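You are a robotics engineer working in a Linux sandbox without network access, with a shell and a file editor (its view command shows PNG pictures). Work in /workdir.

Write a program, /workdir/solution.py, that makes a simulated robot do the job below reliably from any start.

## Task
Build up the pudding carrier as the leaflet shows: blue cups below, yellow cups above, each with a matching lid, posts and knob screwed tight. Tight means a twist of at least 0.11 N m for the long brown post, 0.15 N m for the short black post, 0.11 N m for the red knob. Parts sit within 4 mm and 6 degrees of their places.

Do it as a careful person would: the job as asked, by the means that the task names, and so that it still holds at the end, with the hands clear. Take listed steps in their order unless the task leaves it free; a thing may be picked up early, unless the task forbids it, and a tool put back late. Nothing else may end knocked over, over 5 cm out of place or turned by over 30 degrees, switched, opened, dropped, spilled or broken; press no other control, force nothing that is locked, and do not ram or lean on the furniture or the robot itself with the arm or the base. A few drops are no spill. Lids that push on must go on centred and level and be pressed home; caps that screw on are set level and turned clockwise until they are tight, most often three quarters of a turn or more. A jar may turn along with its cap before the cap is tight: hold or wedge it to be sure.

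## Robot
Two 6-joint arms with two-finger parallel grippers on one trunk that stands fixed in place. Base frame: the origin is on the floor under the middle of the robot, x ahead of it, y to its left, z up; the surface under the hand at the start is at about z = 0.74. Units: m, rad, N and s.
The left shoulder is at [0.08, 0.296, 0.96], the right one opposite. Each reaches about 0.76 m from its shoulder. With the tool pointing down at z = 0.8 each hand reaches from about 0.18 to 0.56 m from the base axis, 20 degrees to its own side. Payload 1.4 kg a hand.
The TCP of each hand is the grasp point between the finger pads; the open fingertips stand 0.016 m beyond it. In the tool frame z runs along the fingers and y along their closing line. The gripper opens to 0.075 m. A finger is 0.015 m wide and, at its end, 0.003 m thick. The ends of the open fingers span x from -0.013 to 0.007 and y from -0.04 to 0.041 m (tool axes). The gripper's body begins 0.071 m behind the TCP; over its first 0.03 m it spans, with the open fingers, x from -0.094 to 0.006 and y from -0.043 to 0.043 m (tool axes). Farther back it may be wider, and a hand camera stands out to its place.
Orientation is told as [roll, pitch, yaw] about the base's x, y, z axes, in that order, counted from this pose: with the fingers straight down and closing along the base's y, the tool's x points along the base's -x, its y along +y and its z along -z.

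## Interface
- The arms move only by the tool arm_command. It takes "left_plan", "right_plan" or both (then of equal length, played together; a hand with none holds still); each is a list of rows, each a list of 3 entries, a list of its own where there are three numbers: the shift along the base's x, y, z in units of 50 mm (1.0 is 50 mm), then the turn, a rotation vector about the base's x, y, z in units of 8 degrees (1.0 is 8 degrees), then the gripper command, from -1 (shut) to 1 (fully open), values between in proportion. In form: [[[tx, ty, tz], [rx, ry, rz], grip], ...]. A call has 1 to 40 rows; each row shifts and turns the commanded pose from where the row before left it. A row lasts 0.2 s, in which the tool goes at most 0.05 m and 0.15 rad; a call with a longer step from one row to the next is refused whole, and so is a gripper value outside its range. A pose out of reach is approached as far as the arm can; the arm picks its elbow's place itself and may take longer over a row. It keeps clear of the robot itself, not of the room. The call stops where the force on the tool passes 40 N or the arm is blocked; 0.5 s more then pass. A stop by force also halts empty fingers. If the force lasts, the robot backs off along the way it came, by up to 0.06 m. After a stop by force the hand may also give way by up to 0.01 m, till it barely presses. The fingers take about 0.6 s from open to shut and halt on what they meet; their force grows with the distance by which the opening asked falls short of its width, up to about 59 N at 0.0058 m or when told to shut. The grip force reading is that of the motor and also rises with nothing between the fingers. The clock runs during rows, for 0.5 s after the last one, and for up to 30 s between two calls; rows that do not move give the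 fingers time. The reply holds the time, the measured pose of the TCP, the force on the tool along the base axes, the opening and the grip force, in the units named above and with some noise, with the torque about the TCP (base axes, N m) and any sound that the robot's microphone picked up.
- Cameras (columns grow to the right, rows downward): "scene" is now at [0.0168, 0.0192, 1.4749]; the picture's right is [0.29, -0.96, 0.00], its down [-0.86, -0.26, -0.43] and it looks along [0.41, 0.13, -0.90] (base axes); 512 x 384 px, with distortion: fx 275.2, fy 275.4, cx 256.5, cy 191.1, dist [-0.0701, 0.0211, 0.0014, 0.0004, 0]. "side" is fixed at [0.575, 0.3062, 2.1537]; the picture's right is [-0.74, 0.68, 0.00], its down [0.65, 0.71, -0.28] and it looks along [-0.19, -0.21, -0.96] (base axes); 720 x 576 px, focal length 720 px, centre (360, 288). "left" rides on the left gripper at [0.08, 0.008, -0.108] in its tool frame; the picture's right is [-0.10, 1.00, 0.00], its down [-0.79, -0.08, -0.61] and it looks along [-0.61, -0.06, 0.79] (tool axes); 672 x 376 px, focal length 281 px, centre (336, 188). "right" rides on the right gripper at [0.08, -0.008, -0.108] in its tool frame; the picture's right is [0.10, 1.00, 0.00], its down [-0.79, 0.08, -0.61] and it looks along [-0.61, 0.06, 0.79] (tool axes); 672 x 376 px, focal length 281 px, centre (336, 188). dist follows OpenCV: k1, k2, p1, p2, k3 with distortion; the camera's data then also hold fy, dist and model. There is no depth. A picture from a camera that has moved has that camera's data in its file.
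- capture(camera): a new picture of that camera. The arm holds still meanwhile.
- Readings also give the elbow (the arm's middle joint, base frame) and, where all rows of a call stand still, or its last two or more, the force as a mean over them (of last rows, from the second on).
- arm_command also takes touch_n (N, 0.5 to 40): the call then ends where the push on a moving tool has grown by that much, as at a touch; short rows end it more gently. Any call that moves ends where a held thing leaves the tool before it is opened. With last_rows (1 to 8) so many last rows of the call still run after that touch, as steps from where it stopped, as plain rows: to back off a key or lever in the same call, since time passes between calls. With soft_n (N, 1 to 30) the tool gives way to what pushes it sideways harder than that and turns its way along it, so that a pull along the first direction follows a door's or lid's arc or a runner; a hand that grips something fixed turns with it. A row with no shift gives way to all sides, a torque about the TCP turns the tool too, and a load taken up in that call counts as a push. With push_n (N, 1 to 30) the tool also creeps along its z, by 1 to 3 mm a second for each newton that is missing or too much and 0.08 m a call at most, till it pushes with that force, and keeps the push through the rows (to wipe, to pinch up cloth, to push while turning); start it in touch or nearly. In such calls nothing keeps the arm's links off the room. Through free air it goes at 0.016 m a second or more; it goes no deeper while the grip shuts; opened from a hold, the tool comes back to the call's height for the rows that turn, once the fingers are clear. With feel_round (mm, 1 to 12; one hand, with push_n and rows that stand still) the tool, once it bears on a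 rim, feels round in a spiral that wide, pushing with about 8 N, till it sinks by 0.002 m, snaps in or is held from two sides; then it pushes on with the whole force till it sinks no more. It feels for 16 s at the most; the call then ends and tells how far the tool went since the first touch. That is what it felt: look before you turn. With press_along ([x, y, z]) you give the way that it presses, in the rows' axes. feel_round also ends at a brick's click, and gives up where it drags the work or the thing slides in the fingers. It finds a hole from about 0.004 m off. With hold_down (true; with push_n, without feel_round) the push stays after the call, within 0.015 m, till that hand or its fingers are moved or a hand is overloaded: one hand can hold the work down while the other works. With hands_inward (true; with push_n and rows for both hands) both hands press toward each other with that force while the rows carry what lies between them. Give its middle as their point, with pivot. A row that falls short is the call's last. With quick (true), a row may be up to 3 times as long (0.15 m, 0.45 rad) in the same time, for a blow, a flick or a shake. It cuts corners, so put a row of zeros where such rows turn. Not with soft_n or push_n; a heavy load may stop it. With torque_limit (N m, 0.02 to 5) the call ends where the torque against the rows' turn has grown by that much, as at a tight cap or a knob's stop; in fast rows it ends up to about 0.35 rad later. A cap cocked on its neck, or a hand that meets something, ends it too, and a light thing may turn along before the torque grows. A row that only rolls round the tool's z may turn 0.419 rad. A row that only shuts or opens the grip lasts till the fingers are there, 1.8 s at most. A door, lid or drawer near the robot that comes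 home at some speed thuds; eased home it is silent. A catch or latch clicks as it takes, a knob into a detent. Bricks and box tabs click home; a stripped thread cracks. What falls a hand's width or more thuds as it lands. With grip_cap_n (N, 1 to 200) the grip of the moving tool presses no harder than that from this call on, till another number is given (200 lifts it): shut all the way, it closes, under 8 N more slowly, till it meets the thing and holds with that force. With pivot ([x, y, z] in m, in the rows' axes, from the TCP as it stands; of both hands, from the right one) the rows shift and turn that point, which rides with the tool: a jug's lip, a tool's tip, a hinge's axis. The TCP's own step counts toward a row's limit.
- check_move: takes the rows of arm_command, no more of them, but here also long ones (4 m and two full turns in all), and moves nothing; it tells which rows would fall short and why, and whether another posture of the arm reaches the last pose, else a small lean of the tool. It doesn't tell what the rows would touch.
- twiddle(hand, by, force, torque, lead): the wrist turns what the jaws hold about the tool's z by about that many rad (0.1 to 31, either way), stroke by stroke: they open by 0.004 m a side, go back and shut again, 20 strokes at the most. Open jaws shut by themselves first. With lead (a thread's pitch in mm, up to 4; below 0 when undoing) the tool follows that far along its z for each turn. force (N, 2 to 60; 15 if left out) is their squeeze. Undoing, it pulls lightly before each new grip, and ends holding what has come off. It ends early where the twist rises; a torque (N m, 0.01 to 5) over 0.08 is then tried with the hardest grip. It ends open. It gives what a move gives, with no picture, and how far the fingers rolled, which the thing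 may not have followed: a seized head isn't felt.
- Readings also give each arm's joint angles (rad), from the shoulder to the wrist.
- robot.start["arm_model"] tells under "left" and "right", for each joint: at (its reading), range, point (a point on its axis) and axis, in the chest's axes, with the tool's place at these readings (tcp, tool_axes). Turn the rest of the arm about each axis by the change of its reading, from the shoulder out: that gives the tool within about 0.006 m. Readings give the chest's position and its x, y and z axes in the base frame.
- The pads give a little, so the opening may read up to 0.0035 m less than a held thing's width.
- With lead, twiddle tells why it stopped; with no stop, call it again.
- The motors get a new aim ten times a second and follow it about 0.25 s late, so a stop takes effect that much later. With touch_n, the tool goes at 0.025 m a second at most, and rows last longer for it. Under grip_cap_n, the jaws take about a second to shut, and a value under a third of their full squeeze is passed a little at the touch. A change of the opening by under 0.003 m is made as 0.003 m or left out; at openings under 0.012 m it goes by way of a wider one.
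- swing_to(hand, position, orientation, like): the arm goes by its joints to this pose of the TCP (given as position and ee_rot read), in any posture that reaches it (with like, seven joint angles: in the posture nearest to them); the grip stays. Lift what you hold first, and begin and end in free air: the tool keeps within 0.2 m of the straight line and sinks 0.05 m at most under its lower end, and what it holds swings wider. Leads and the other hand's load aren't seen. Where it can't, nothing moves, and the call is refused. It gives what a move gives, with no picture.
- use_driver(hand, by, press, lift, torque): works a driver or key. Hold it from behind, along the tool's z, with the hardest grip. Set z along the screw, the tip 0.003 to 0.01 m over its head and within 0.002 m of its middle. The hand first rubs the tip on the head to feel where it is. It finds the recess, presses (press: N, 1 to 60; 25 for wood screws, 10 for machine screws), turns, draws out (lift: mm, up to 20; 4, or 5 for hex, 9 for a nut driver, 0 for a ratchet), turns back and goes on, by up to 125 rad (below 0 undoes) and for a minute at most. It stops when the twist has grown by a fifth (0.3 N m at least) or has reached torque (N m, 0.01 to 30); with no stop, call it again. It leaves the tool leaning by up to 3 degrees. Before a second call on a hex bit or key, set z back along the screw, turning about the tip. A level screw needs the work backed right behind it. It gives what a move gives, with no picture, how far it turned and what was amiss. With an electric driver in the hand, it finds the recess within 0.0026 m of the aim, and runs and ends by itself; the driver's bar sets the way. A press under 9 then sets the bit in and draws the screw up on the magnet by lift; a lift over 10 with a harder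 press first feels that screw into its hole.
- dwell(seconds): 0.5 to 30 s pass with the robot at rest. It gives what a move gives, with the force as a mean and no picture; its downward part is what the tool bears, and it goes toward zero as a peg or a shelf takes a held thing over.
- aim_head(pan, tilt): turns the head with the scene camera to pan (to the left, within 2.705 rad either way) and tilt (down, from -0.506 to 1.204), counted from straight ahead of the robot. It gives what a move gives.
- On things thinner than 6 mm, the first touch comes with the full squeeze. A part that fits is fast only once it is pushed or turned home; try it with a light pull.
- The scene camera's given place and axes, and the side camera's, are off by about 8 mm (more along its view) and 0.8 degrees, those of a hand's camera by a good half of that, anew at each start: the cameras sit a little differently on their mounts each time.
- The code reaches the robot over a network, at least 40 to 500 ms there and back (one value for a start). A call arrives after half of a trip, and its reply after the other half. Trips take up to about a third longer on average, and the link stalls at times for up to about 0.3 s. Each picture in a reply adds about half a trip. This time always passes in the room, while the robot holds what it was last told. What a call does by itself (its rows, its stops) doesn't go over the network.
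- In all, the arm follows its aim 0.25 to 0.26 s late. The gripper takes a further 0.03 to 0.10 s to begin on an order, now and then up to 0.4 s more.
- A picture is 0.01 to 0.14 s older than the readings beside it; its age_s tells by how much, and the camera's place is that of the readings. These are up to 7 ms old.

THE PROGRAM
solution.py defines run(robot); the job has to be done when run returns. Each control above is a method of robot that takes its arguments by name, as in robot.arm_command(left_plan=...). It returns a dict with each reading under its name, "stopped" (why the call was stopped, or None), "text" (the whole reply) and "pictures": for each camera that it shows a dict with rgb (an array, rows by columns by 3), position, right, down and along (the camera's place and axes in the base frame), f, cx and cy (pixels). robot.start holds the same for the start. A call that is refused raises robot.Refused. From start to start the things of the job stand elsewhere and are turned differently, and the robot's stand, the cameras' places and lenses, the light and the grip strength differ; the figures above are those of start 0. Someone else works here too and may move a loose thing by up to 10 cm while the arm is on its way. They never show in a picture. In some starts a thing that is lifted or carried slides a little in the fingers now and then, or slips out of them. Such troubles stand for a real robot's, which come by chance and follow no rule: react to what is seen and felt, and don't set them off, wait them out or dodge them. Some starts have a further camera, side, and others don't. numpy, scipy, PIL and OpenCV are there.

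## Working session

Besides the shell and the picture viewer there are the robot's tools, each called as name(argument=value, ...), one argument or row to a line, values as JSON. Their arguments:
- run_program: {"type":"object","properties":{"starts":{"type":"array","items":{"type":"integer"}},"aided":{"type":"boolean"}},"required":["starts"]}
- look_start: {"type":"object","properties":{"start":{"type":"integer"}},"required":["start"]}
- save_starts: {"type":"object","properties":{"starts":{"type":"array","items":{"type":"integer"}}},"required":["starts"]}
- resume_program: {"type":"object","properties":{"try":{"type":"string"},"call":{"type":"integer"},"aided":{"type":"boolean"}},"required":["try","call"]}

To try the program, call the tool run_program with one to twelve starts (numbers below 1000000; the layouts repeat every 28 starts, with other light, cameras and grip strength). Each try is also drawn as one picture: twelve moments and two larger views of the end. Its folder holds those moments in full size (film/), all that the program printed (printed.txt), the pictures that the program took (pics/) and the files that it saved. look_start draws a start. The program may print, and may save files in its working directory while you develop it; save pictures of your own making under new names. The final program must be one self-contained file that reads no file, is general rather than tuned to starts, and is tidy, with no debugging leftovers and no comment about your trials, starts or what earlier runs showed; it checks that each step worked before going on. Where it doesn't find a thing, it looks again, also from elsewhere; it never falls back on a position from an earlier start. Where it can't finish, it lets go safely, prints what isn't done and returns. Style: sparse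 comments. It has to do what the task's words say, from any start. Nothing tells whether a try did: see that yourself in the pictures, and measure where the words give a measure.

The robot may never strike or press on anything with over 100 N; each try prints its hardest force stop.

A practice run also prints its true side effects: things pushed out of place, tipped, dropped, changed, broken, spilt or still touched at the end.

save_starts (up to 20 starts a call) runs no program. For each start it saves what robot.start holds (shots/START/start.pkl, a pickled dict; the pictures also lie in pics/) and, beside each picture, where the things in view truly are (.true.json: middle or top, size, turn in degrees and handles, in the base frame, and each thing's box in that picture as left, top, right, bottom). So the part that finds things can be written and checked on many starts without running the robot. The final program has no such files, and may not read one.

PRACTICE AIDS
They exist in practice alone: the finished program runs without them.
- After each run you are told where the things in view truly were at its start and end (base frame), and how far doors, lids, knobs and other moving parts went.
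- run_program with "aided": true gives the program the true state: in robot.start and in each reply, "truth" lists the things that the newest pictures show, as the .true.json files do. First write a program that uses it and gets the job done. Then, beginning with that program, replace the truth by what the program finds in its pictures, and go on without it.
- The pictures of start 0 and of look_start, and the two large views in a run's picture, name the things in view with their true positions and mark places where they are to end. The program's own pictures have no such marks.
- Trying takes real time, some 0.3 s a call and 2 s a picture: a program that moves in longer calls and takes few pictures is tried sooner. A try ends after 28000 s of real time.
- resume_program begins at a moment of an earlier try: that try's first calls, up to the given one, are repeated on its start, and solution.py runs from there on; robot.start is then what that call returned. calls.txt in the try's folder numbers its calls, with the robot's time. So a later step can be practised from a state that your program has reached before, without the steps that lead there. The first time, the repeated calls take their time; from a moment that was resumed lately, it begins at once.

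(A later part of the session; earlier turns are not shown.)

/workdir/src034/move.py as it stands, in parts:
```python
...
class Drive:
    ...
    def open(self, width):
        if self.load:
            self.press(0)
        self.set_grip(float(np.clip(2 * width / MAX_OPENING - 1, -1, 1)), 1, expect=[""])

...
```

View /workdir/v/end139.png

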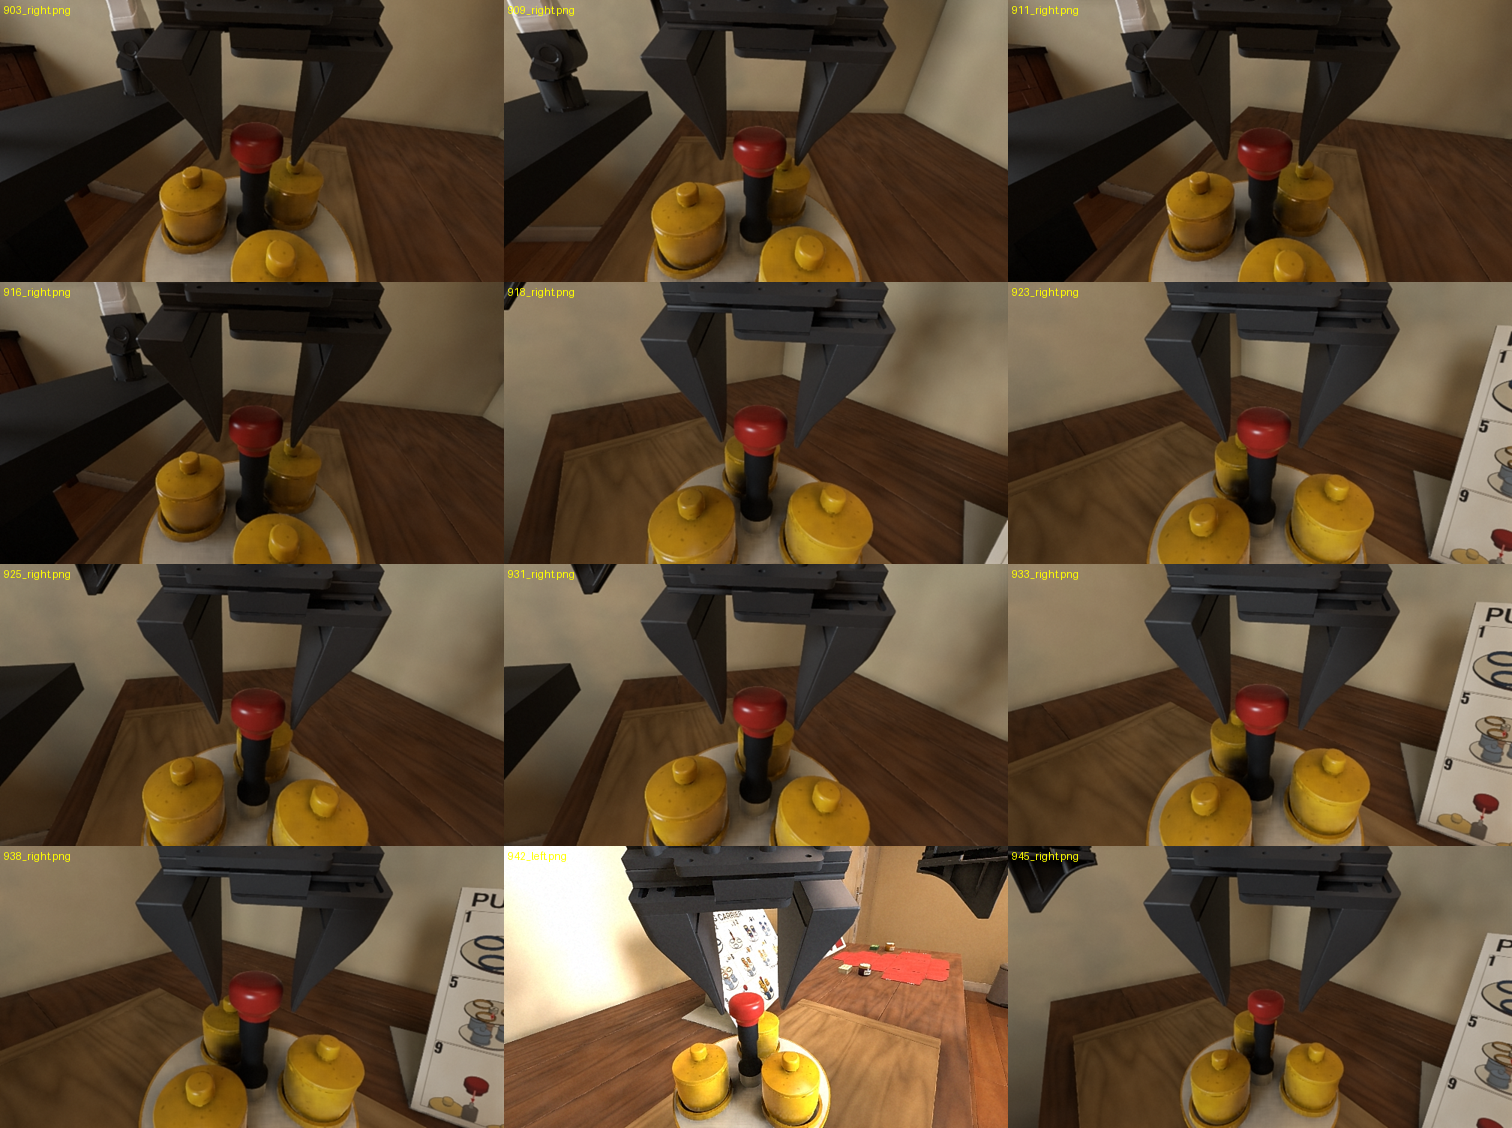

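View /workdir/v/end143.png

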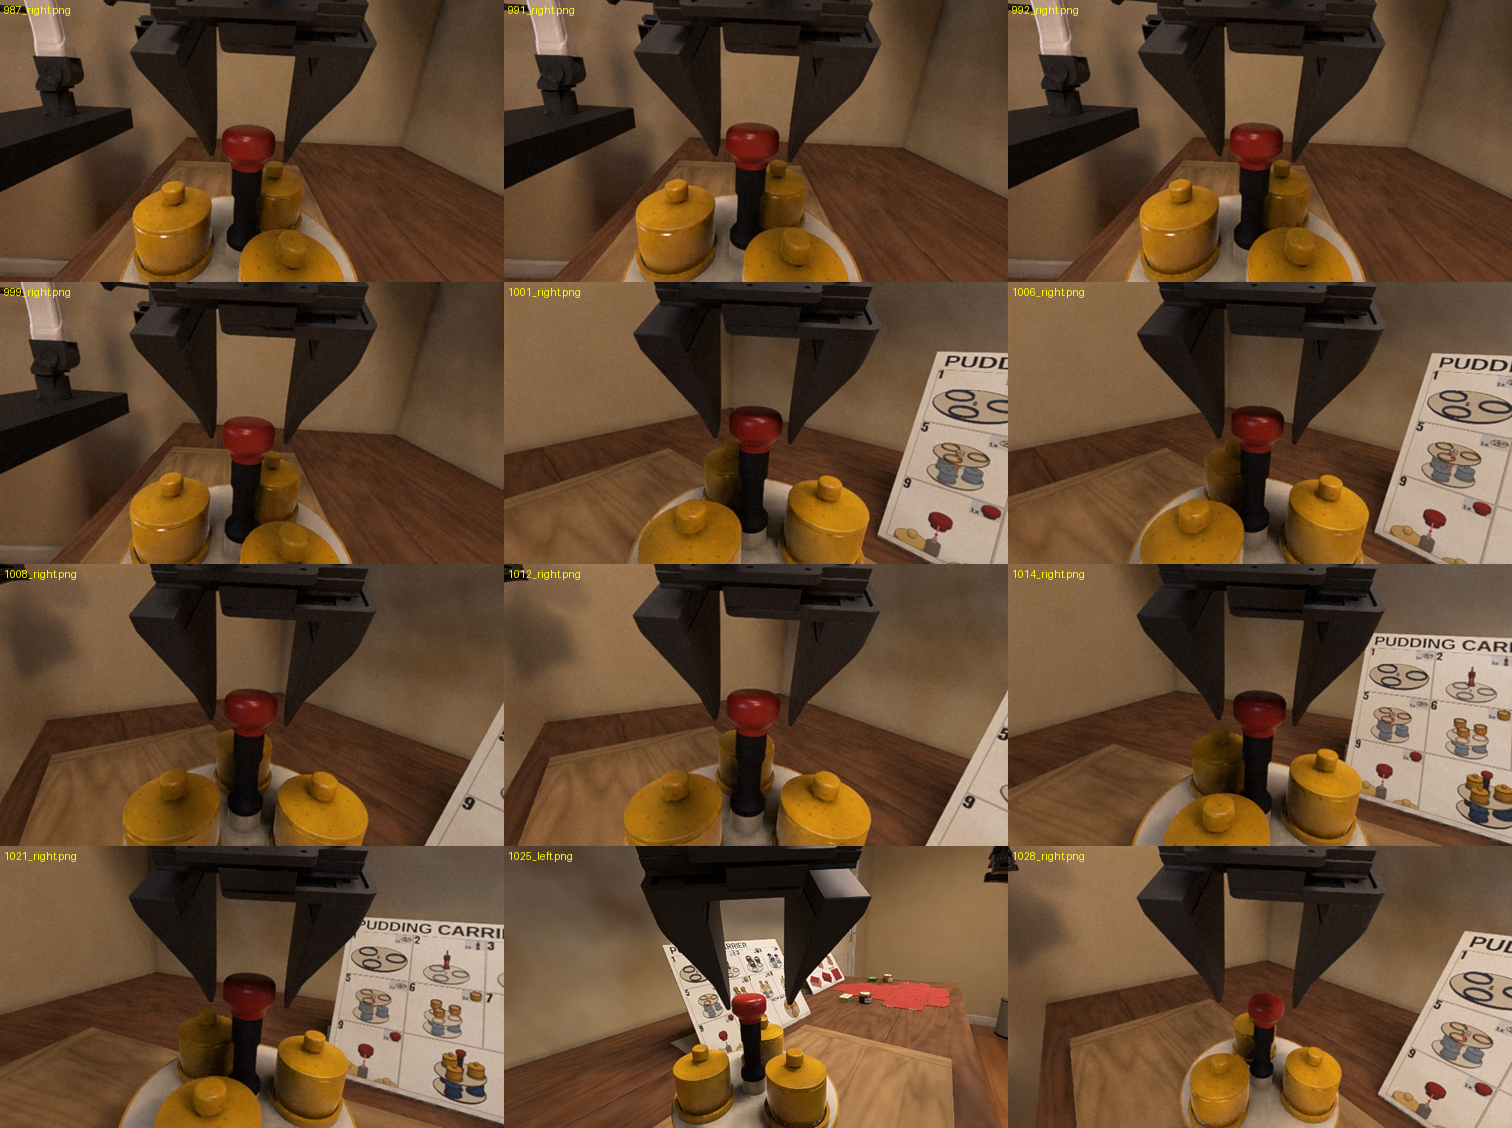

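```bash
cd /workdir && python - <<'E'
import glob,os,re,json
from PIL import Image, ImageDraw
print(open(sorted(glob.glob('runs/035_start139/pics/*.json'))[5]).read()[:600])
for s,(a,b) in ((139,(0.33,0.47)),(143,(0.36,0.50))):
    fs=sorted(glob.glob(f'runs/035_start{s}/pics/*.png'),key=lambda f:int(os.path.basename(f).split('_')[0]))
    n=len(fs); sel=fs[int(a*n):int(b*n)][::2][:20]
    W,H=378,212
    m=Image.new('RGB',(W*4,H*5))
    for i,f in enumerate(sel):
        im=Image.open(f).convert('RGB')
        if 'scene' not in f and 'side' not in f: im=im.rotate(180)
        im=im.resize((W,H)); ImageDraw.Draw(im).text((4,4),os.path.basename(f),fill=(255,255,0))
        m.paste(im,((i%4)*W,(i//4)*H))
    m.save(f'v/mid{s}.png')
E
```

```text
{"position": [0.2888, 0.0994, 0.9681], "right": [0.5909, 0.8064, 0.0228], "down": [0.4597, -0.3598, 0.8119], "along": [0.663, -0.4693, -0.5833], "f": 281.4, "cx": 336.0, "cy": 188.0, "age_s": 0.046}
```

View /workdir/v/mid139.png

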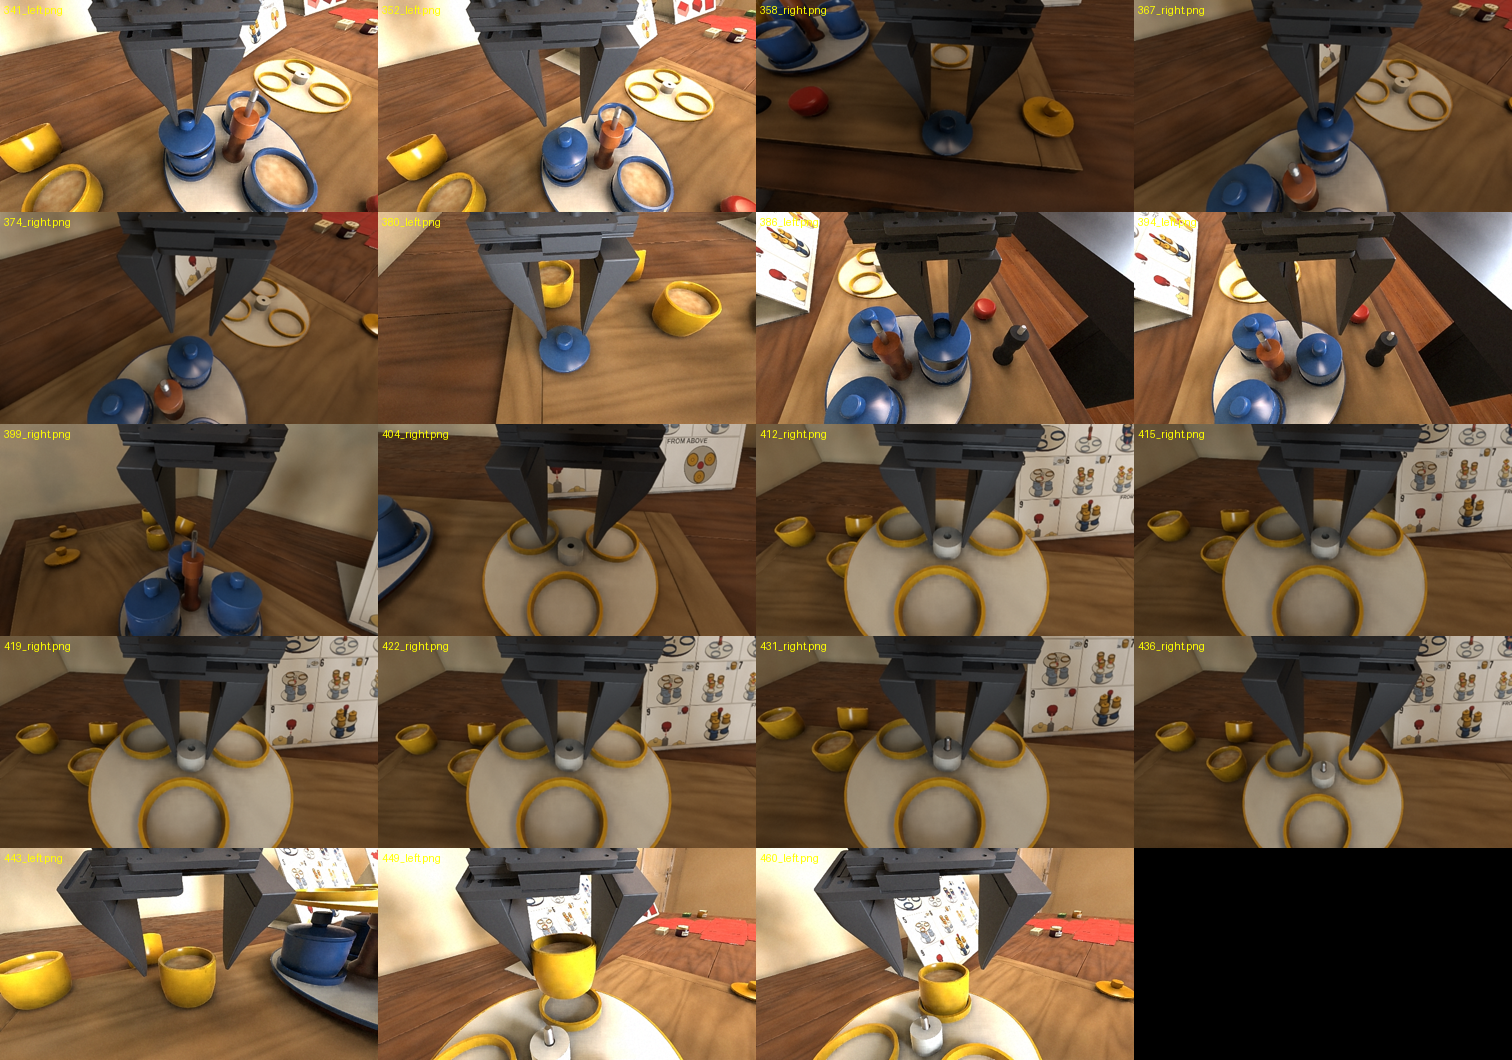

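View /workdir/v/mid143.png

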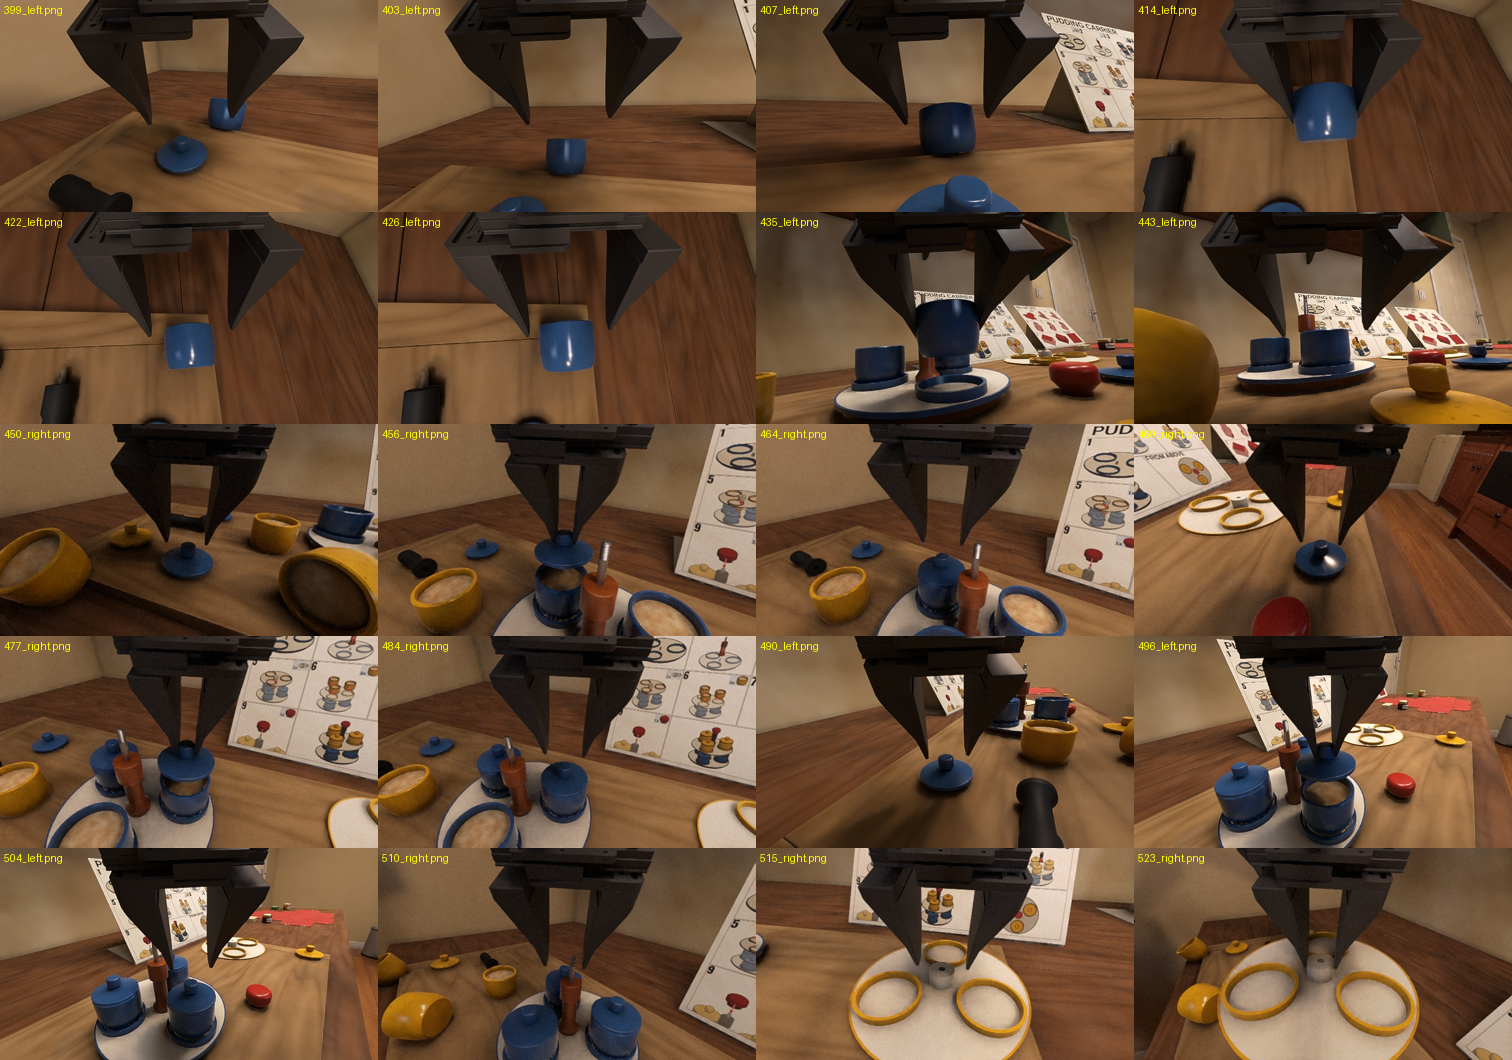

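```bash
cd /workdir && cat > t_end035.py <<'E'
import numpy as np
D={
132:dict(c=(.479,-.101),t=-89,b=[(.426,-.103),(.507,-.147),(.507,-.054)],bl=[(.426,-.103),(.508,-.053),(.507,-.147)],y=[(.505,-.055),(.427,-.103),(.508,-.147)],yl=[(.508,-.147),(.427,-.104),(.505,-.054)]),
133:dict(c=(.479,.051),t=29,b=[(.426,.051),(.506,.004),(.506,.098)],bl=[(.426,.051),(.507,.004),(.506,.096)],y=[(.426,.051),(.504,.005),(.507,.095)],yl=[(.507,.094),(.427,.05),(.504,.006)]),
134:dict(c=(.529,-.1),t=-90,b=[(.473,-.1),(.555,-.147),(.555,-.054)],bl=[(.556,-.146),(.472,-.1),(.556,-.054)],y=[(.557,-.055),(.475,-.101),(.555,-.145)],yl=[(.558,-.054),(.476,-.102),(.556,-.144)]),
135:dict(c=(.429,0),t=32,b=[(.376,0),(.456,.046),(.456,-.045)],bl=[(.456,.047),(.456,-.046),(.376,0)],y=[(.375,-.003),(.454,.046),(.456,-.044)],yl=[(.374,-.002),(.453,.047),(.456,-.043)]),
136:dict(c=(.479,.051),t=-89,b=[(.424,.05),(.505,.098),(.505,.004)],bl=[(.424,.049),(.505,.005),(.506,.098)],y=[(.505,.096),(.506,.005),(.426,.049)],yl=[(.426,.05),(.505,.096),(.507,.006)]),
137:dict(c=(.379,0),t=152,b=[(.405,-.047),(.324,-.001),(.405,.048)],bl=[(.406,.047),(.404,-.046),(.324,-.001)],y=[(.403,.047),(.406,-.046),(.326,0)],yl=[(.407,-.046),(.404,.046),(.325,.001)]),
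138:dict(c=(.479,.05),t=149,b=[(.506,.096),(.507,.004),(.425,.05)],bl=[(.506,.096),(.508,.004),(.424,.05)],y=[(.504,.002),(.507,.096),(.425,.049)],yl=[(.507,.095),(.504,.001),(.425,.05)]),
139:dict(c=(.429,0),t=-89,b=[(.377,.001),(.458,.046),(.455,-.046)],bl=[(.377,.001),(.455,-.046)],y=[(.457,-.048),(.456,.046),(.377,-.001)],yl=[(.457,-.049),(.457,.045),(.377,-.001)]),
140:dict(c=(.379,.101),t=-88,b=[(.407,.054),(.324,.101),(.405,.147)],bl=[(.407,.055),(.323,.102),(.404,.147)],y=[(.326,.097),(.406,.147),(.407,.055)],yl=[(.405,.146),(.327,.098),(.407,.056)]),
141:dict(c=(.529,.05),t=149,b=[(.476,.051),(.557,.003),(.556,.096)],bl=[(.557,.096),(.476,.051),(.558,.004)],y=[(.557,.095),(.554,.004),(.476,.05)],yl=[(.558,.095),(.476,.05),(.553,.005)]),
142:dict(c=(.529,.001),t=30,b=[(.474,.002),(.556,-.046),(.557,.046)],bl=[(.473,.002),(.556,-.045),(.557,.045)],y=[(.473,.002),(.556,.046),(.554,-.044)],yl=[(.553,-.045),(.473,.003),(.556,.047)]),
143:dict(c=(.529,-.1),t=148,b=[(.556,-.148),(.476,-.1),(.557,-.053)],bl=[(.475,-.101),(.558,-.054)],y=[(.554,-.148),(.476,-.1),(.557,-.054)],yl=[(.476,-.1),(.554,-.148),(.556,-.053)]),
}
R=0.054
def ring(c,deg): return np.array([[c[0]+R*np.cos(np.radians(deg+a)),c[1]+R*np.sin(np.radians(deg+a))] for a in (60,180,300)])
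def off(ps,qs): return max(np.linalg.norm(np.array(qs)-p,axis=1).min() for p in np.array(ps))*1000
for s,d in D.items():
    c=d['c']; ty=(d['t']-30+30)%60-30
    by=np.mean([(np.degrees(np.arctan2(p[1]-c[1],p[0]-c[0]))+30)%60-30 for p in d['b']])
    print(s,'base yaw %.1f tier yaw %d'%(by,ty),'blue/ring %.1f'%off(d['b'],ring(c,by)),'lid/cup %.1f'%off(d['bl'],d['b']),'| yellow/tier ring %.1f'%off(d['y'],ring(c,ty)),'yellow/base %.1f'%off(d['y'],ring(c,by)),'lid/cup %.1f'%off(d['yl'],d['y']),'lid/base %.1f'%off(d['yl'],ring(c,by)))
E
python t_end035.py; grep -n "RING_\|PITCH" src/parts.py | head; grep -n "run into something" -B22 -A3 solution.py | head -120
```

```text
132 base yaw 0.9 tier yaw 1 blue/ring 1.7 lid/cup 1.4 | yellow/tier ring 2.3 yellow/base 2.3 lid/cup 1.0 lid/base 2.9
133 base yaw 0.0 tier yaw -1 blue/ring 1.0 lid/cup 2.0 | yellow/tier ring 2.3 yellow/base 2.9 lid/cup 1.4 lid/base 3.9
134 base yaw -0.2 tier yaw 0 blue/ring 2.0 lid/cup 1.4 | yellow/tier ring 2.0 yellow/base 2.0 lid/cup 1.4 lid/base 2.9
135 base yaw 0.2 tier yaw 2 blue/ring 1.7 lid/cup 1.0 | yellow/tier ring 2.4 yellow/base 2.8 lid/cup 1.4 lid/base 3.7
136 base yaw 0.3 tier yaw 1 blue/ring 1.3 lid/cup 1.0 | yellow/tier ring 2.2 yellow/base 2.1 lid/cup 1.4 lid/base 2.1
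137 base yaw 0.5 tier yaw 2 blue/ring 1.5 lid/cup 1.4 | yellow/tier ring 2.1 yellow/base 2.6 lid/cup 1.4 lid/base 1.9
138 base yaw 0.3 tier yaw -1 blue/ring 1.0 lid/cup 1.0 | yellow/tier ring 1.9 yellow/base 2.6 lid/cup 1.0 lid/base 3.3
139 base yaw -1.3 tier yaw 1 blue/ring 2.0 lid/cup 0.0 | yellow/tier ring 2.0 yellow/base 3.0 lid/cup 1.4 lid/base 3.0
140 base yaw 0.4 tier yaw 2 blue/ring 1.2 lid/cup 1.4 | yellow/tier ring 2.4 yellow/base 3.7 lid/cup 1.4 lid/base 3.3
141 base yaw -0.2 tier yaw -1 blue/ring 1.3 lid/cup 1.4 | yellow/tier ring 1.7 yellow/base 2.0 lid/cup 1.4 lid/base 3.4
142 base yaw -1.0 tier yaw 0 blue/ring 1.3 lid/cup 1.0 | yellow/tier ring 2.7 yellow/base 2.5 lid/cup 1.4 lid/base 2.5
143 base yaw -0.5 tier yaw -2 blue/ring 1.1 lid/cup 1.4 | yellow/tier ring 2.1 yellow/base 1.9 lid/cup 1.4 lid/base 1.9
4:RING_CENTRES = [53.9 * np.array([np.cos(a), np.sin(a)]) for a in np.radians([180, 60, -60])]
13:    return [(c, [(30.35, z, paint), (30.35, z + height, paint), (27.8, z + height, paint), (26, z, paint)]) for c in RING_CENTRES]
1373-            parts = int(max(np.linalg.norm(step[:3]) / 0.049, np.linalg.norm(step[3:]) / 0.147)) + 1
1374-            rows += [[(step[:3] / 0.05 / parts).tolist(), (step[3:] / DEGREE / 8 / parts).tolist(), self.grip]] * parts
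1375-        for start in range(0, len(rows), 40):
1376-            reply = self.robot.arm_command(**{self.hand + "_plan": rows[start:start + 40]}, **options)
1377-            stopped = reply["stopped"] or next((key for key in reply if "out of reach" in key), None)
1378-            if stopped:
1379-                break
1380-        q, free = read_joints(reply, self.hand), True
1381-        if stopped:
1382-            self.aim, self.doubt = q, spread_of(0.003, 0.012)
1383-        else:
1384-            travel = np.abs(offset(T[0], T[-1]))
1385-            self.aim = aims[-1]
1386-            self.doubt = self.doubt + spread_of(0.0003 + 0.004 * travel[:3].max(), 0.0007 + 0.002 * travel[3:].max())
1387-            if not touching and bend_of(q) > 0.2:
1388-                free = self.correct_aim(q, np.sign(self.aim - aims[max(len(aims) - rests - 4, 0)]))
1389-        self.note(reply)
1390-        other = self.world.arms[other_than(self.hand)]
1391-        self.world.move_arm(other.hand, read_joints(reply, other.hand), other.lag, other.width)
1392-        if stopped and not any(word in stopped for word in expect):
1393-            raise Setback(f"the {self.hand} arm stopped: {stopped}")
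1394-        if not free:
1395:            raise Setback(f"the {self.hand} arm has run into something")
1396-        return stopped
1397-
1398-    def correct_aim(self, q, way):
```

```bash
cd /workdir && cat src/job.py
```

```text
from screw import *

PATIENCE = 14
SNUGLY, ALLOWED = (0.003, 4 * DEGREE, 2.5 * DEGREE), (0.004, 6 * DEGREE, 6 * DEGREE)


class Place:
    """A place in the carrier, on the thing in the place under it. rim: the height of a rim round it;
    tip: that of a stud through it; rest: that at which its part lands on the stud; twist: how it is tightened, if at all."""

    def __init__(self, name, under=None, at=(0, 0, 0), rim=0.0, tip=0.0, rest=0.001, twist=None):
        self.name, self.under, self.at, self.rim, self.tip, self.rest, self.twist = name, under, at, rim, tip, rest, twist
        self.thing, self.tight, self.amiss, self.tries = None, False, False, 0

    def site(self):
        return (self.under.thing.pose if self.under.thing else self.under.site()) @ pose(None, self.at)

    @property
    def done(self):
        return self.thing is not None and (self.tight or not self.twist)

    def errors(self):
        """How far its thing is off sideways and in height, how it leans and, if that matters, how it is turned."""
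        D, fold = inv(self.site()) @ self.thing.pose, 2 * np.pi / (self.thing.kind.folds or np.inf)
        turn = (np.arctan2(D[1, 0], D[0, 0]) + fold / 2) % fold - fold / 2 if fold else 0.0
        return np.array([np.hypot(*D[:2, 3]), D[2, 3], tilt_of(D), turn])

    def holds(self, distance, lean, turn):
        return (np.abs(self.errors()) < (distance, distance - 0.0005 if self.done else 0.008, lean, turn)).all()


def leaflet(base):
    """The places in the order of the leaflet, those of a kind together."""
    def level(colour, plate, height):
        cups = [Place(colour + " cup", plate, (*centre / 1000, height), rim=0.0065) for centre in RING_CENTRES]
        return cups + [Place(colour + " lid", cup, (0, 0, 0.036), rim=0.006) for cup in cups]

    tier = Place("tier", base, (0, 0, 0.085), tip=0.032)
    return [Place("long post", base, (0, 0, 0.013), tip=0.012, rest=0.004, twist=Twist(0.11, 0.25, 60, push=8)), *level("blue", base, 0.013),
            tier, *level("yellow", tier, 0.003),
            Place("short post", base, (0, 0, 0.105), tip=0.012, rest=0.004, twist=Twist(0.15, 0.2, 60)),
            Place("knob", base, (0, 0, 0.169), tip=0.012, rest=0.006, twist=Twist(0.11, 0.175, 32))]


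class Job(Fitter):
    def __init__(self, robot):
        super().__init__(robot)
        self.ground = Place("base")
        self.places, self.reachable = leaflet(self.ground), {}
        self.tier = next(p for p in self.places if p.name == "tier")
        self.inspected, self.steerings = True, 0

    def next_place(self):
        """Of the places of a kind, the far ones are filled first."""
        empty = [p for p in self.places if not p.done]
        return max((p for p in empty if p.name == empty[0].name), key=lambda p: p.site()[0, 3], default=None)

    def spare_parts(self):
        return self.loose(*(p.name for p in self.places if not p.thing))

    def from_post(self, thing):
        return np.hypot(*(thing.middle - self.base.middle)[:2])

    def outlook(self, thing):
        """The last place that a thing may go to, and the things as they will stand by then."""
        empty = [p for p in self.places if not p.thing]
        last = max(i for i, p in enumerate(empty) if p.name == thing.kind.name)
        return empty[last].site(), self.world.things + [Thing(KINDS[p.name], p.site(), None) for p in empty[:last]]

    def gets_cut_off(self, thing):
        """Whether the growing carrier would make a thing harder to get at than it is now."""
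        goal, later = self.outlook(thing)
        known = np.linalg.norm(thing.middle - self.reachable.get(thing, 0)) < 0.01
        if known or self.from_post(thing) > 0.25 or len(later) == len(self.world.things):
            return False
        with self.planner.imagining(later, -0.002):
            then = self.planner.route(thing, goal).cost
        if then > REGRASP_COST + 1 and self.planner.route(thing, goal, later).cost + 1 < then:
            return True
        if np.isfinite(then):
            self.reachable[thing] = thing.middle
        return False

    def look_ahead(self, place):
        """Puts aside what lies on the carrier and what the carrier would put out of reach."""
        for thing in sorted(self.spare_parts(), key=lambda t: -t.middle[2]):
            if thing in self.world.things:
                if self.from_post(thing) < BASE.radius and thing.kind.name != place.name or self.gets_cut_off(thing):
                    say("stage", thing.kind.name, thing.middle)  #dev
                    self.move_aside(thing)

    def move_aside(self, thing):
        thing, leg = self.take(thing, lambda t: self.route(t, *self.outlook(t)))
        self.put_down(self.drives[leg.hand], thing, leg.end)

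    def route(self, thing, goal, later=None):
        leg = self.planner.route(thing, goal, later)
        if not leg:
            self.make_room(thing, goal)
            raise Setback(f"the {thing.kind.name} can't be gripped where it lies")
        return leg

    def make_room(self, thing, goal):
        """For a thing that no grip reaches: looks again, moves what is in the way, or else makes do with less room."""
        hand = self.nearer_hand(thing.middle)
        if self.planner.clearance(hand, self.world.arms[hand].q[None], MAX_OPENING)[0] < 0.005:
            self.withdraw(self.drives[hand])
        self.look_anew(hand, thing)
        if thing not in self.world.things or self.planner.route(thing, goal):
            return
        for other in sorted(self.spare_parts(), key=lambda t: np.linalg.norm(t.middle - thing.middle)):
            if other is not thing and cdist([other.middle], [thing.middle, goal[:3, 3]]).min() < other.shape.radius + 0.13:
                with self.planner.imagining([t for t in self.world.things if t is not other]):
                    in_the_way = self.planner.route(thing, goal)
                if in_the_way and self.planner.route(other, *self.outlook(other)):
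                    self.move_aside(other)
                    return
        self.planner.slack = min(self.planner.slack + 0.002, 0.006)

    def choose(self, place):
        """The loose part that is best brought to a place."""
        self.search(lambda: self.loose(place.name))
        things = sorted(self.loose(place.name), key=lambda t: (self.from_post(t) > BASE.radius, self.planner.taking_cost(t)))
        if not things:
            raise Setback(f"no {place.name} is to be seen", 4)
        return next((t for t in things if len(things) > 1 and self.planner.route(t, place.site())), things[0])

    def bring(self, place):
        """Gets a part into a hand, held so that it can be left at its place."""
        for _ in range(5):
            goal = place.site()
            thing, leg = self.take(self.choose(place), lambda t: self.route(t, goal))
            if leg.end is goal:
                return self.drives[leg.hand], thing
            self.put_down(self.drives[leg.hand], thing, leg.end)
        raise Setback(f"the {place.name} can't be got into the right grip")

    def fill(self, place):
        drive, thing = self.bring(place)
        if place.tip:
            self.slide_on(drive, thing, place.site, place.tip, place.rest, place.under.thing)
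        else:
            self.set_down(drive, thing, place.site, place.rim, place.under.thing)
            self.jostled(0.0005, 0.005, 0.05)
            if not place.under.thing.kind.folds:
                self.world.loosen(place.under.thing, [0.0007, 0.0007, 0], 0)
        place.thing, place.tries, self.planner.slack = thing, place.tries + 1, 0.0
        self.look(drive.hand)
        say("  set", place.name, self.seen(thing), getattr(thing.fit, "score", 0), place.errors() * (1000, 1000, 57.3, 57.3), (thing.pose - place.site())[:3, 3] * 1000)  #dev
        if not self.sits(place, SNUGLY if place.tries < 3 else ALLOWED, [drive.hand] * 2):
            self.vacate(place)
            raise Setback(f"the {place.name} doesn't sit in its place")

    def askew(self):
        """Whether the tier has turned on its stud, with all its cups on and before it is clamped."""
        loaded = all(p.thing for p in self.places if p.under is self.tier)
        clamped = any(p.thing for p in self.places if p.name == "short post")
        return loaded and not clamped and abs(self.tier.errors()[3]) > SNUGLY[2]

    def steer(self):
        """Turns the tier back into line with the base, by one of the cups that stand on it."""
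        tier, cups = self.tier.thing, [p for p in self.places if p.under is self.tier]
        with self.planner.imagining([t for t in self.world.things if t.parent not in [p.thing for p in cups]]):
            leg, place = min(((self.planner.route(p.thing, p.thing.pose), p) for p in cups), key=lambda way: way[0].cost)
        if not leg:
            raise Setback("no cup on the tier can be gripped")
        drive, (cup, _) = self.drives[leg.hand], self.approach(place.thing, lambda t: leg)
        if abs(drive.close(cup.kind.force) - leg.width) > 0.005:
            raise Setback(f"the grip missed the {cup.kind.name}")
        for attempt in range(6):
            self.world.loosen(tier, [0.0002, 0.0002, 0.0005], [0.02, 0.02, 0.04])
            self.world.loosen(cup, [0.002, 0.002, 0.001], [0.02, 0.02, 0])
            self.look(leg.hand)
            say("  steer", self.seen(tier), self.seen(cup), self.tier.errors() * (1000, 1000, 57.3, 57.3), (cup.pose - place.site())[:3, 3] * 1000, self.robot.yaws())  #dev
            turn, tool = -np.clip(self.tier.errors()[3], -0.12, 0.12), drive.arm.tool
            if abs(turn) < 0.8 * DEGREE or attempt == 5:
                break
            step = (swung(cup.pose, tier.middle, turn) - cup.pose)[:3, 3]
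            drive.home_in(shifted(tool, step), within=(0.001, 0.001, 0.0015))
            tier.T = tier.T @ pose(rot(2, turn * (drive.arm.tool - tool)[:3, 3] @ step / (step @ step)))
        drive.home_in(shifted(tool, (place.site() - cup.pose)[:3, 3]), within=(0.001, 0.001, 0.0015))
        self.let_go(drive, cup, tier)
        self.jostled(0.0005, 0.005, 0.02)
        self.look(leg.hand)
        say("  steered", self.seen(tier), self.seen(cup), self.tier.errors() * (1000, 1000, 57.3, 57.3), (cup.pose - place.site())[:3, 3] * 1000, self.robot.yaws())  #dev

    def sits(self, place, limits, hands):
        """Whether a part is seen to sit in its place, in the last picture or in a new one from each of some hands."""
        thing = place.thing
        for hand in [None, *hands]:
            if hand:
                self.park(other_than(hand))
                self.look_anew(hand, thing)
                say("  again", place.name, self.seen(thing), getattr(thing.fit, "score", 0), place.errors() * (1000, 1000, 57.3, 57.3))  #dev
            if self.seen(thing) and place.holds(*limits):
                self.seat(place)
                return True
        return False

    def seat(self, place):
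        """What sits in its place is level, and a stud centres it."""
        sideways, height = 0.0004 if place.tip else 1, 0.0005 if place.done else 1
        self.world.pin(place.thing, place.under.thing, pose(None, place.at), [sideways, sideways, height, 0.006, 0.006, 9])
        place.thing.settled = True

    def vacate(self, place):
        """A part that is out of its place counts as loose again, and so does what is on it."""
        for above in self.places:
            if above.under is place and above.thing:
                self.vacate(above)
        thing, place.thing, place.tight = place.thing, None, False
        self.world.hand_over(thing, None)
        if thing.seen_at < self.world.clock - 2:
            self.missed_at = thing.middle
            self.world.forget(thing)

    def covered(self, place):
        """Whether a part is screwed tight or shut in by later ones."""
        return place.tight or any(p.thing for p in self.places[self.places.index(place) + 1:] if place.tip or p is self.tier)

    def missed(self, place, times):
        """Whether a part that should show has failed to in more than so many pictures."""
        return place.thing is not None and place.thing.misses > times and not self.covered(place)

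    def inspect(self):
        """Looks the carrier over from both sides, and more closely at whatever seems amiss."""
        filled = [p for p in self.places if p.thing]
        top = np.r_[self.base.middle[:2], max((p.thing.middle[2] for p in filled if p.rim), default=BOARD)]
        for hand, side in SIDE.items():
            self.park(other_than(hand))
            self.view_from(hand, top, [0.2, 0.24], lambda sight: 4 * (1 - sight @ unit((0.5, -0.7 * side, -0.8))), self.world.things)
        say("inspect", [(p.name, p.thing.misses, self.world.clock - p.thing.seen_at, (p.errors() * (1000, 1000, 57.3, 57.3)).round(1).tolist()) for p in filled])  #dev
        for place in filled:
            thing, place.amiss = place.thing, False
            if thing and (self.missed(place, 1) or not place.holds(*ALLOWED)):
                hand, thing.misses, thing.settled = self.nearer_hand(thing.middle - self.base.middle), 0, bool(place.tip)
                if self.sits(place, ALLOWED, [hand, other_than(hand), hand]) or not self.missed(place, 1) and place.holds(*ALLOWED):
                    thing.settled = True
                elif self.covered(place):
                    place.amiss = True
                else:
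                    self.vacate(place)
                thing.misses = 0

    def recover(self):
        """Empties the hands and gets them clear."""
        for hand, drive in self.drives.items():
            thing = self.planner.held_by(hand)
            if thing:
                drive.send([], 3, touching=True, expect=[""])
                self.look(hand)
                if self.seen(thing) or drive.arm.width > thing.held_width - 0.004:
                    drive.follow(self.planner.lifting(hand, LIFT), speed=GENTLE, touching=True)
                    self.put_aside(drive, thing)
                    continue
                self.missed_at = thing.middle
                self.world.forget(thing)
            if drive.grip == -1:
                drive.open(opening_for(drive.arm.width))
            if self.planner.clearance(hand, drive.arm.q[None], drive.arm.width)[0] < 0.012:
                self.withdraw(drive)

    def step(self):
        """Does the next thing that there is to do; tells whether there was one."""
        if self.ground.thing is None:
            self.survey()
            self.ground.thing = self.base
            return True
        place = self.next_place()
        if not self.inspected or any(self.missed(p, 5) for p in self.places):
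            self.inspected = True
            self.inspect()
        elif place is None:
            return False
        elif self.steerings < 3 and self.askew():
            self.steerings, self.inspected = self.steerings + 1, False
            self.steer()
        elif place.thing is None:
            if self.missed_at is not None:
                self.search(lambda: not self.world.wanted())
            self.look_ahead(place)
            self.fill(place)
            self.inspected = not (place.rim and self.next_place() and self.next_place().tip)
        else:
            self.screw(place.thing, place.site, place.twist)
            place.tight = True
            self.seat(place)
            self.inspected = self.next_place() is not None
        return True

    def build(self):
        """Goes on step by step, till all is done or too many steps in a row have brought nothing new."""
        troubled, record, patience = False, 0, PATIENCE
        while patience > 0:
            progress = sum(p.done + (p.thing is not None) for p in self.places)
            record, patience = (progress, PATIENCE) if progress > record else (record, patience - 1)
            try:
                if troubled:
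                    near = any(np.linalg.norm((arm.tool[:3, 3] - self.world.home)[:2]) < 0.16 for arm in self.world.arms.values())
                    self.inspected &= not (near and any(p.thing and p.rim for p in self.places))
                    self.recover()
                troubled = False
                if not self.step():
                    break
                self.robot.checkpoint(self)  #dev
            except Exception as setback:
                print("Setback:", setback)
                say("SETBACK", setback if isinstance(setback, Setback) else __import__("traceback").format_exc())  #dev
                troubled, patience = True, patience + 1 - getattr(setback, "weight", 1)

    def finish(self):
        """Leaves the hands empty and clear, and tells what isn't done."""
            self.recover()
        for action, hand in itertools.product((self.lower, self.park), SIDE):
                action(hand)
        undone = [f"the {p.name} is " + ("not tight" if p.thing and not p.done else "not in its place")
                  for p in self.places if not p.done or p.amiss]
        print("Not done: " + "; ".join(undone) if undone else "The pudding carrier is built.")


def run(robot):
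    job = Job(robot)
    job.build()
    job.finish()
```

```bash
cd /workdir && sed -n 1398,1425p solution.py; grep -l "run into something" runs/03[0-4]*/dev.txt; for f in $(grep -l "run into something" runs/03[0-4]*/dev.txt); do echo "== $f"; grep -n -B5 -A2 "run into something" $f | cut -c1-260; done | head -120
```

```text
    def correct_aim(self, q, way):
        """The commanded pose is never told, but a joint that has moved trails it by its friction; tells whether the arm is free."""
        moved = (q - self.arm.q) * way > 0.004
        miss, A = q + moved * way * DEADBAND + self.strain(q) - self.aim, np.linalg.inv(jacobian(self.hand, (q + self.aim) / 2))
        S = A @ self.doubt @ A.T + np.diag(np.where(moved, SCATTER, 2 * DEADBAND) ** 2)
        if miss @ np.linalg.solve(S, miss) > 60:
            self.doubt = self.doubt + spread_of(0.004, 0.012)
            return False
        gain = self.doubt @ A.T @ np.linalg.inv(S)
        step, T = gain @ miss, fk(self.hand, self.aim)
        aim, room = ik(self.hand, pose(exp_rot(step[3:]) @ T[:3, :3], T[:3, 3] + step[:3]))
        if room > 0:
            self.aim, self.doubt = aim, self.doubt - gain @ A @ self.doubt
        return True

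    def aims(self, path, speed, lead):
        """Aims that take the joints along a path with an easy start and end, ahead of it by their friction."""
        T = fk(self.hand, path)
        steps = np.maximum(np.linalg.norm(np.diff(T[:, :3, 3], axis=0), axis=1) / speed[0],
                           np.linalg.norm(log_rot(T[1:, :3, :3] @ T[:-1, :3, :3].swapaxes(1, 2)), axis=1) / speed[1])
        done = np.r_[0, np.cumsum(steps + 1e-9)]
        count = int(done[-1] + 1.5) + (done[-1] > 3)
        pace = np.minimum(1, np.minimum(np.arange(1, count + 1) / 2, np.arange(count, 0, -1) / 2.5))
        at = np.r_[0, np.cumsum(pace)] / pace.sum() * done[-1]
        qs, out = np.stack([np.interp(at, done, path[:, j]) for j in range(6)], 1), []
        for a, b, strain in zip(qs, qs[1:], self.strain(qs[1:])):
            lead = np.clip(lead + (b - a) / 0.002 * DEADBAND, -DEADBAND, DEADBAND)
            out.append(b + lead + strain)
runs/030_start14/dev.txt
runs/030_start42/dev.txt
runs/032_start309/dev.txt
== runs/030_start14/dev.txt
281-831|1321   in hand False 0.88 [ -16.1    1.    12.5 2439.9  615.3 1309.8] [ 0.7  0.7  1.4 33.6 36.  89.7]
282-831|1321   on stud 5.65 [0.6 1.1 5. ] 0.00 [ 0.8  0.8  1.5 33.5 36.  91. ]
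283-835|1326   set knob True 0.85 [0.6 4.2 2.5 0. ] [0.1 0.6 4.2]
284-835|1326 checkpoint 
285-835|1326 screw knob left 130.00 25.00
286:837|1337 SETBACK the left arm has run into something
287-842|1346 inspect [('long post', 0, 160, [0.2, -0.8, 0.1, 0.0]), ('blue cup', 0, 164, [1.8, -0.3, 0.1, 0.0]), ('blue cup', 0, 176, [0.5, -0.2, 0.1, 0.0]), ('blue cup', 0, 170, [2.0, -0.3, 0.2, 0.0]), ('blue lid', 1, 132, [0.3, 0.2, 0.1, 0.0]), ('blue lid', 
288-842|1346 checkpoint 
== runs/030_start42/dev.txt
211-718|1164   in hand False 0.63 [   12.5     0.2    24.2    -3.9 -2413.1    -0.8] [ 1.   0.5  0.6 19.3 23.1  5.3]
212-718|1164   on stud 5.18 [0.4 0.4 5.1] 0.00 [ 1.   0.5  0.5 19.1 23.1 10.1]
213-722|1168   set knob True 0.77 [1.  4.4 0.8 0. ] [0.8 0.5 4.4]
214-722|1168 checkpoint 
215-722|1168 screw knob left 130.00 25.00
216:724|1175 SETBACK the left arm has run into something
217-729|1184 inspect [('long post', 0, 84, [0.2, -0.7, 0.1, 0.0]), ('blue cup', 1, 117, [1.1, -0.3, 0.1, 0.0]), ('blue cup', 0, 122, [1.0, -0.2, 0.0, 0.0]), ('blue cup', 0, 128, [0.0, -0.3, 0.1, 0.0]), ('blue lid', 7, 106, [0.6, 0.1, 0.1, 0.0]), ('blue lid', 2
218-729|1184 checkpoint 
== runs/032_start309/dev.txt
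24-92|174 screw long post left 135.00 30.00
25-93|175 SETBACK the right arm stopped: right hand out of reach, approached as far as the arm can
26-93|175 screw long post left 135.00 30.00
27-98|188 SETBACK the left arm stopped: left hand out of reach, approached as far as the arm can
28-98|188 screw long post left 135.00 30.00
29:103|193 SETBACK the left arm has run into something
30-104|195 screw long post left 135.00 30.00
31-117|213   stroke 0.07 134.7  135 None Tz -0.02 F 17 [60, 158, -13, 87] z 16.0 base [-0.  -0.6] -1.1
```

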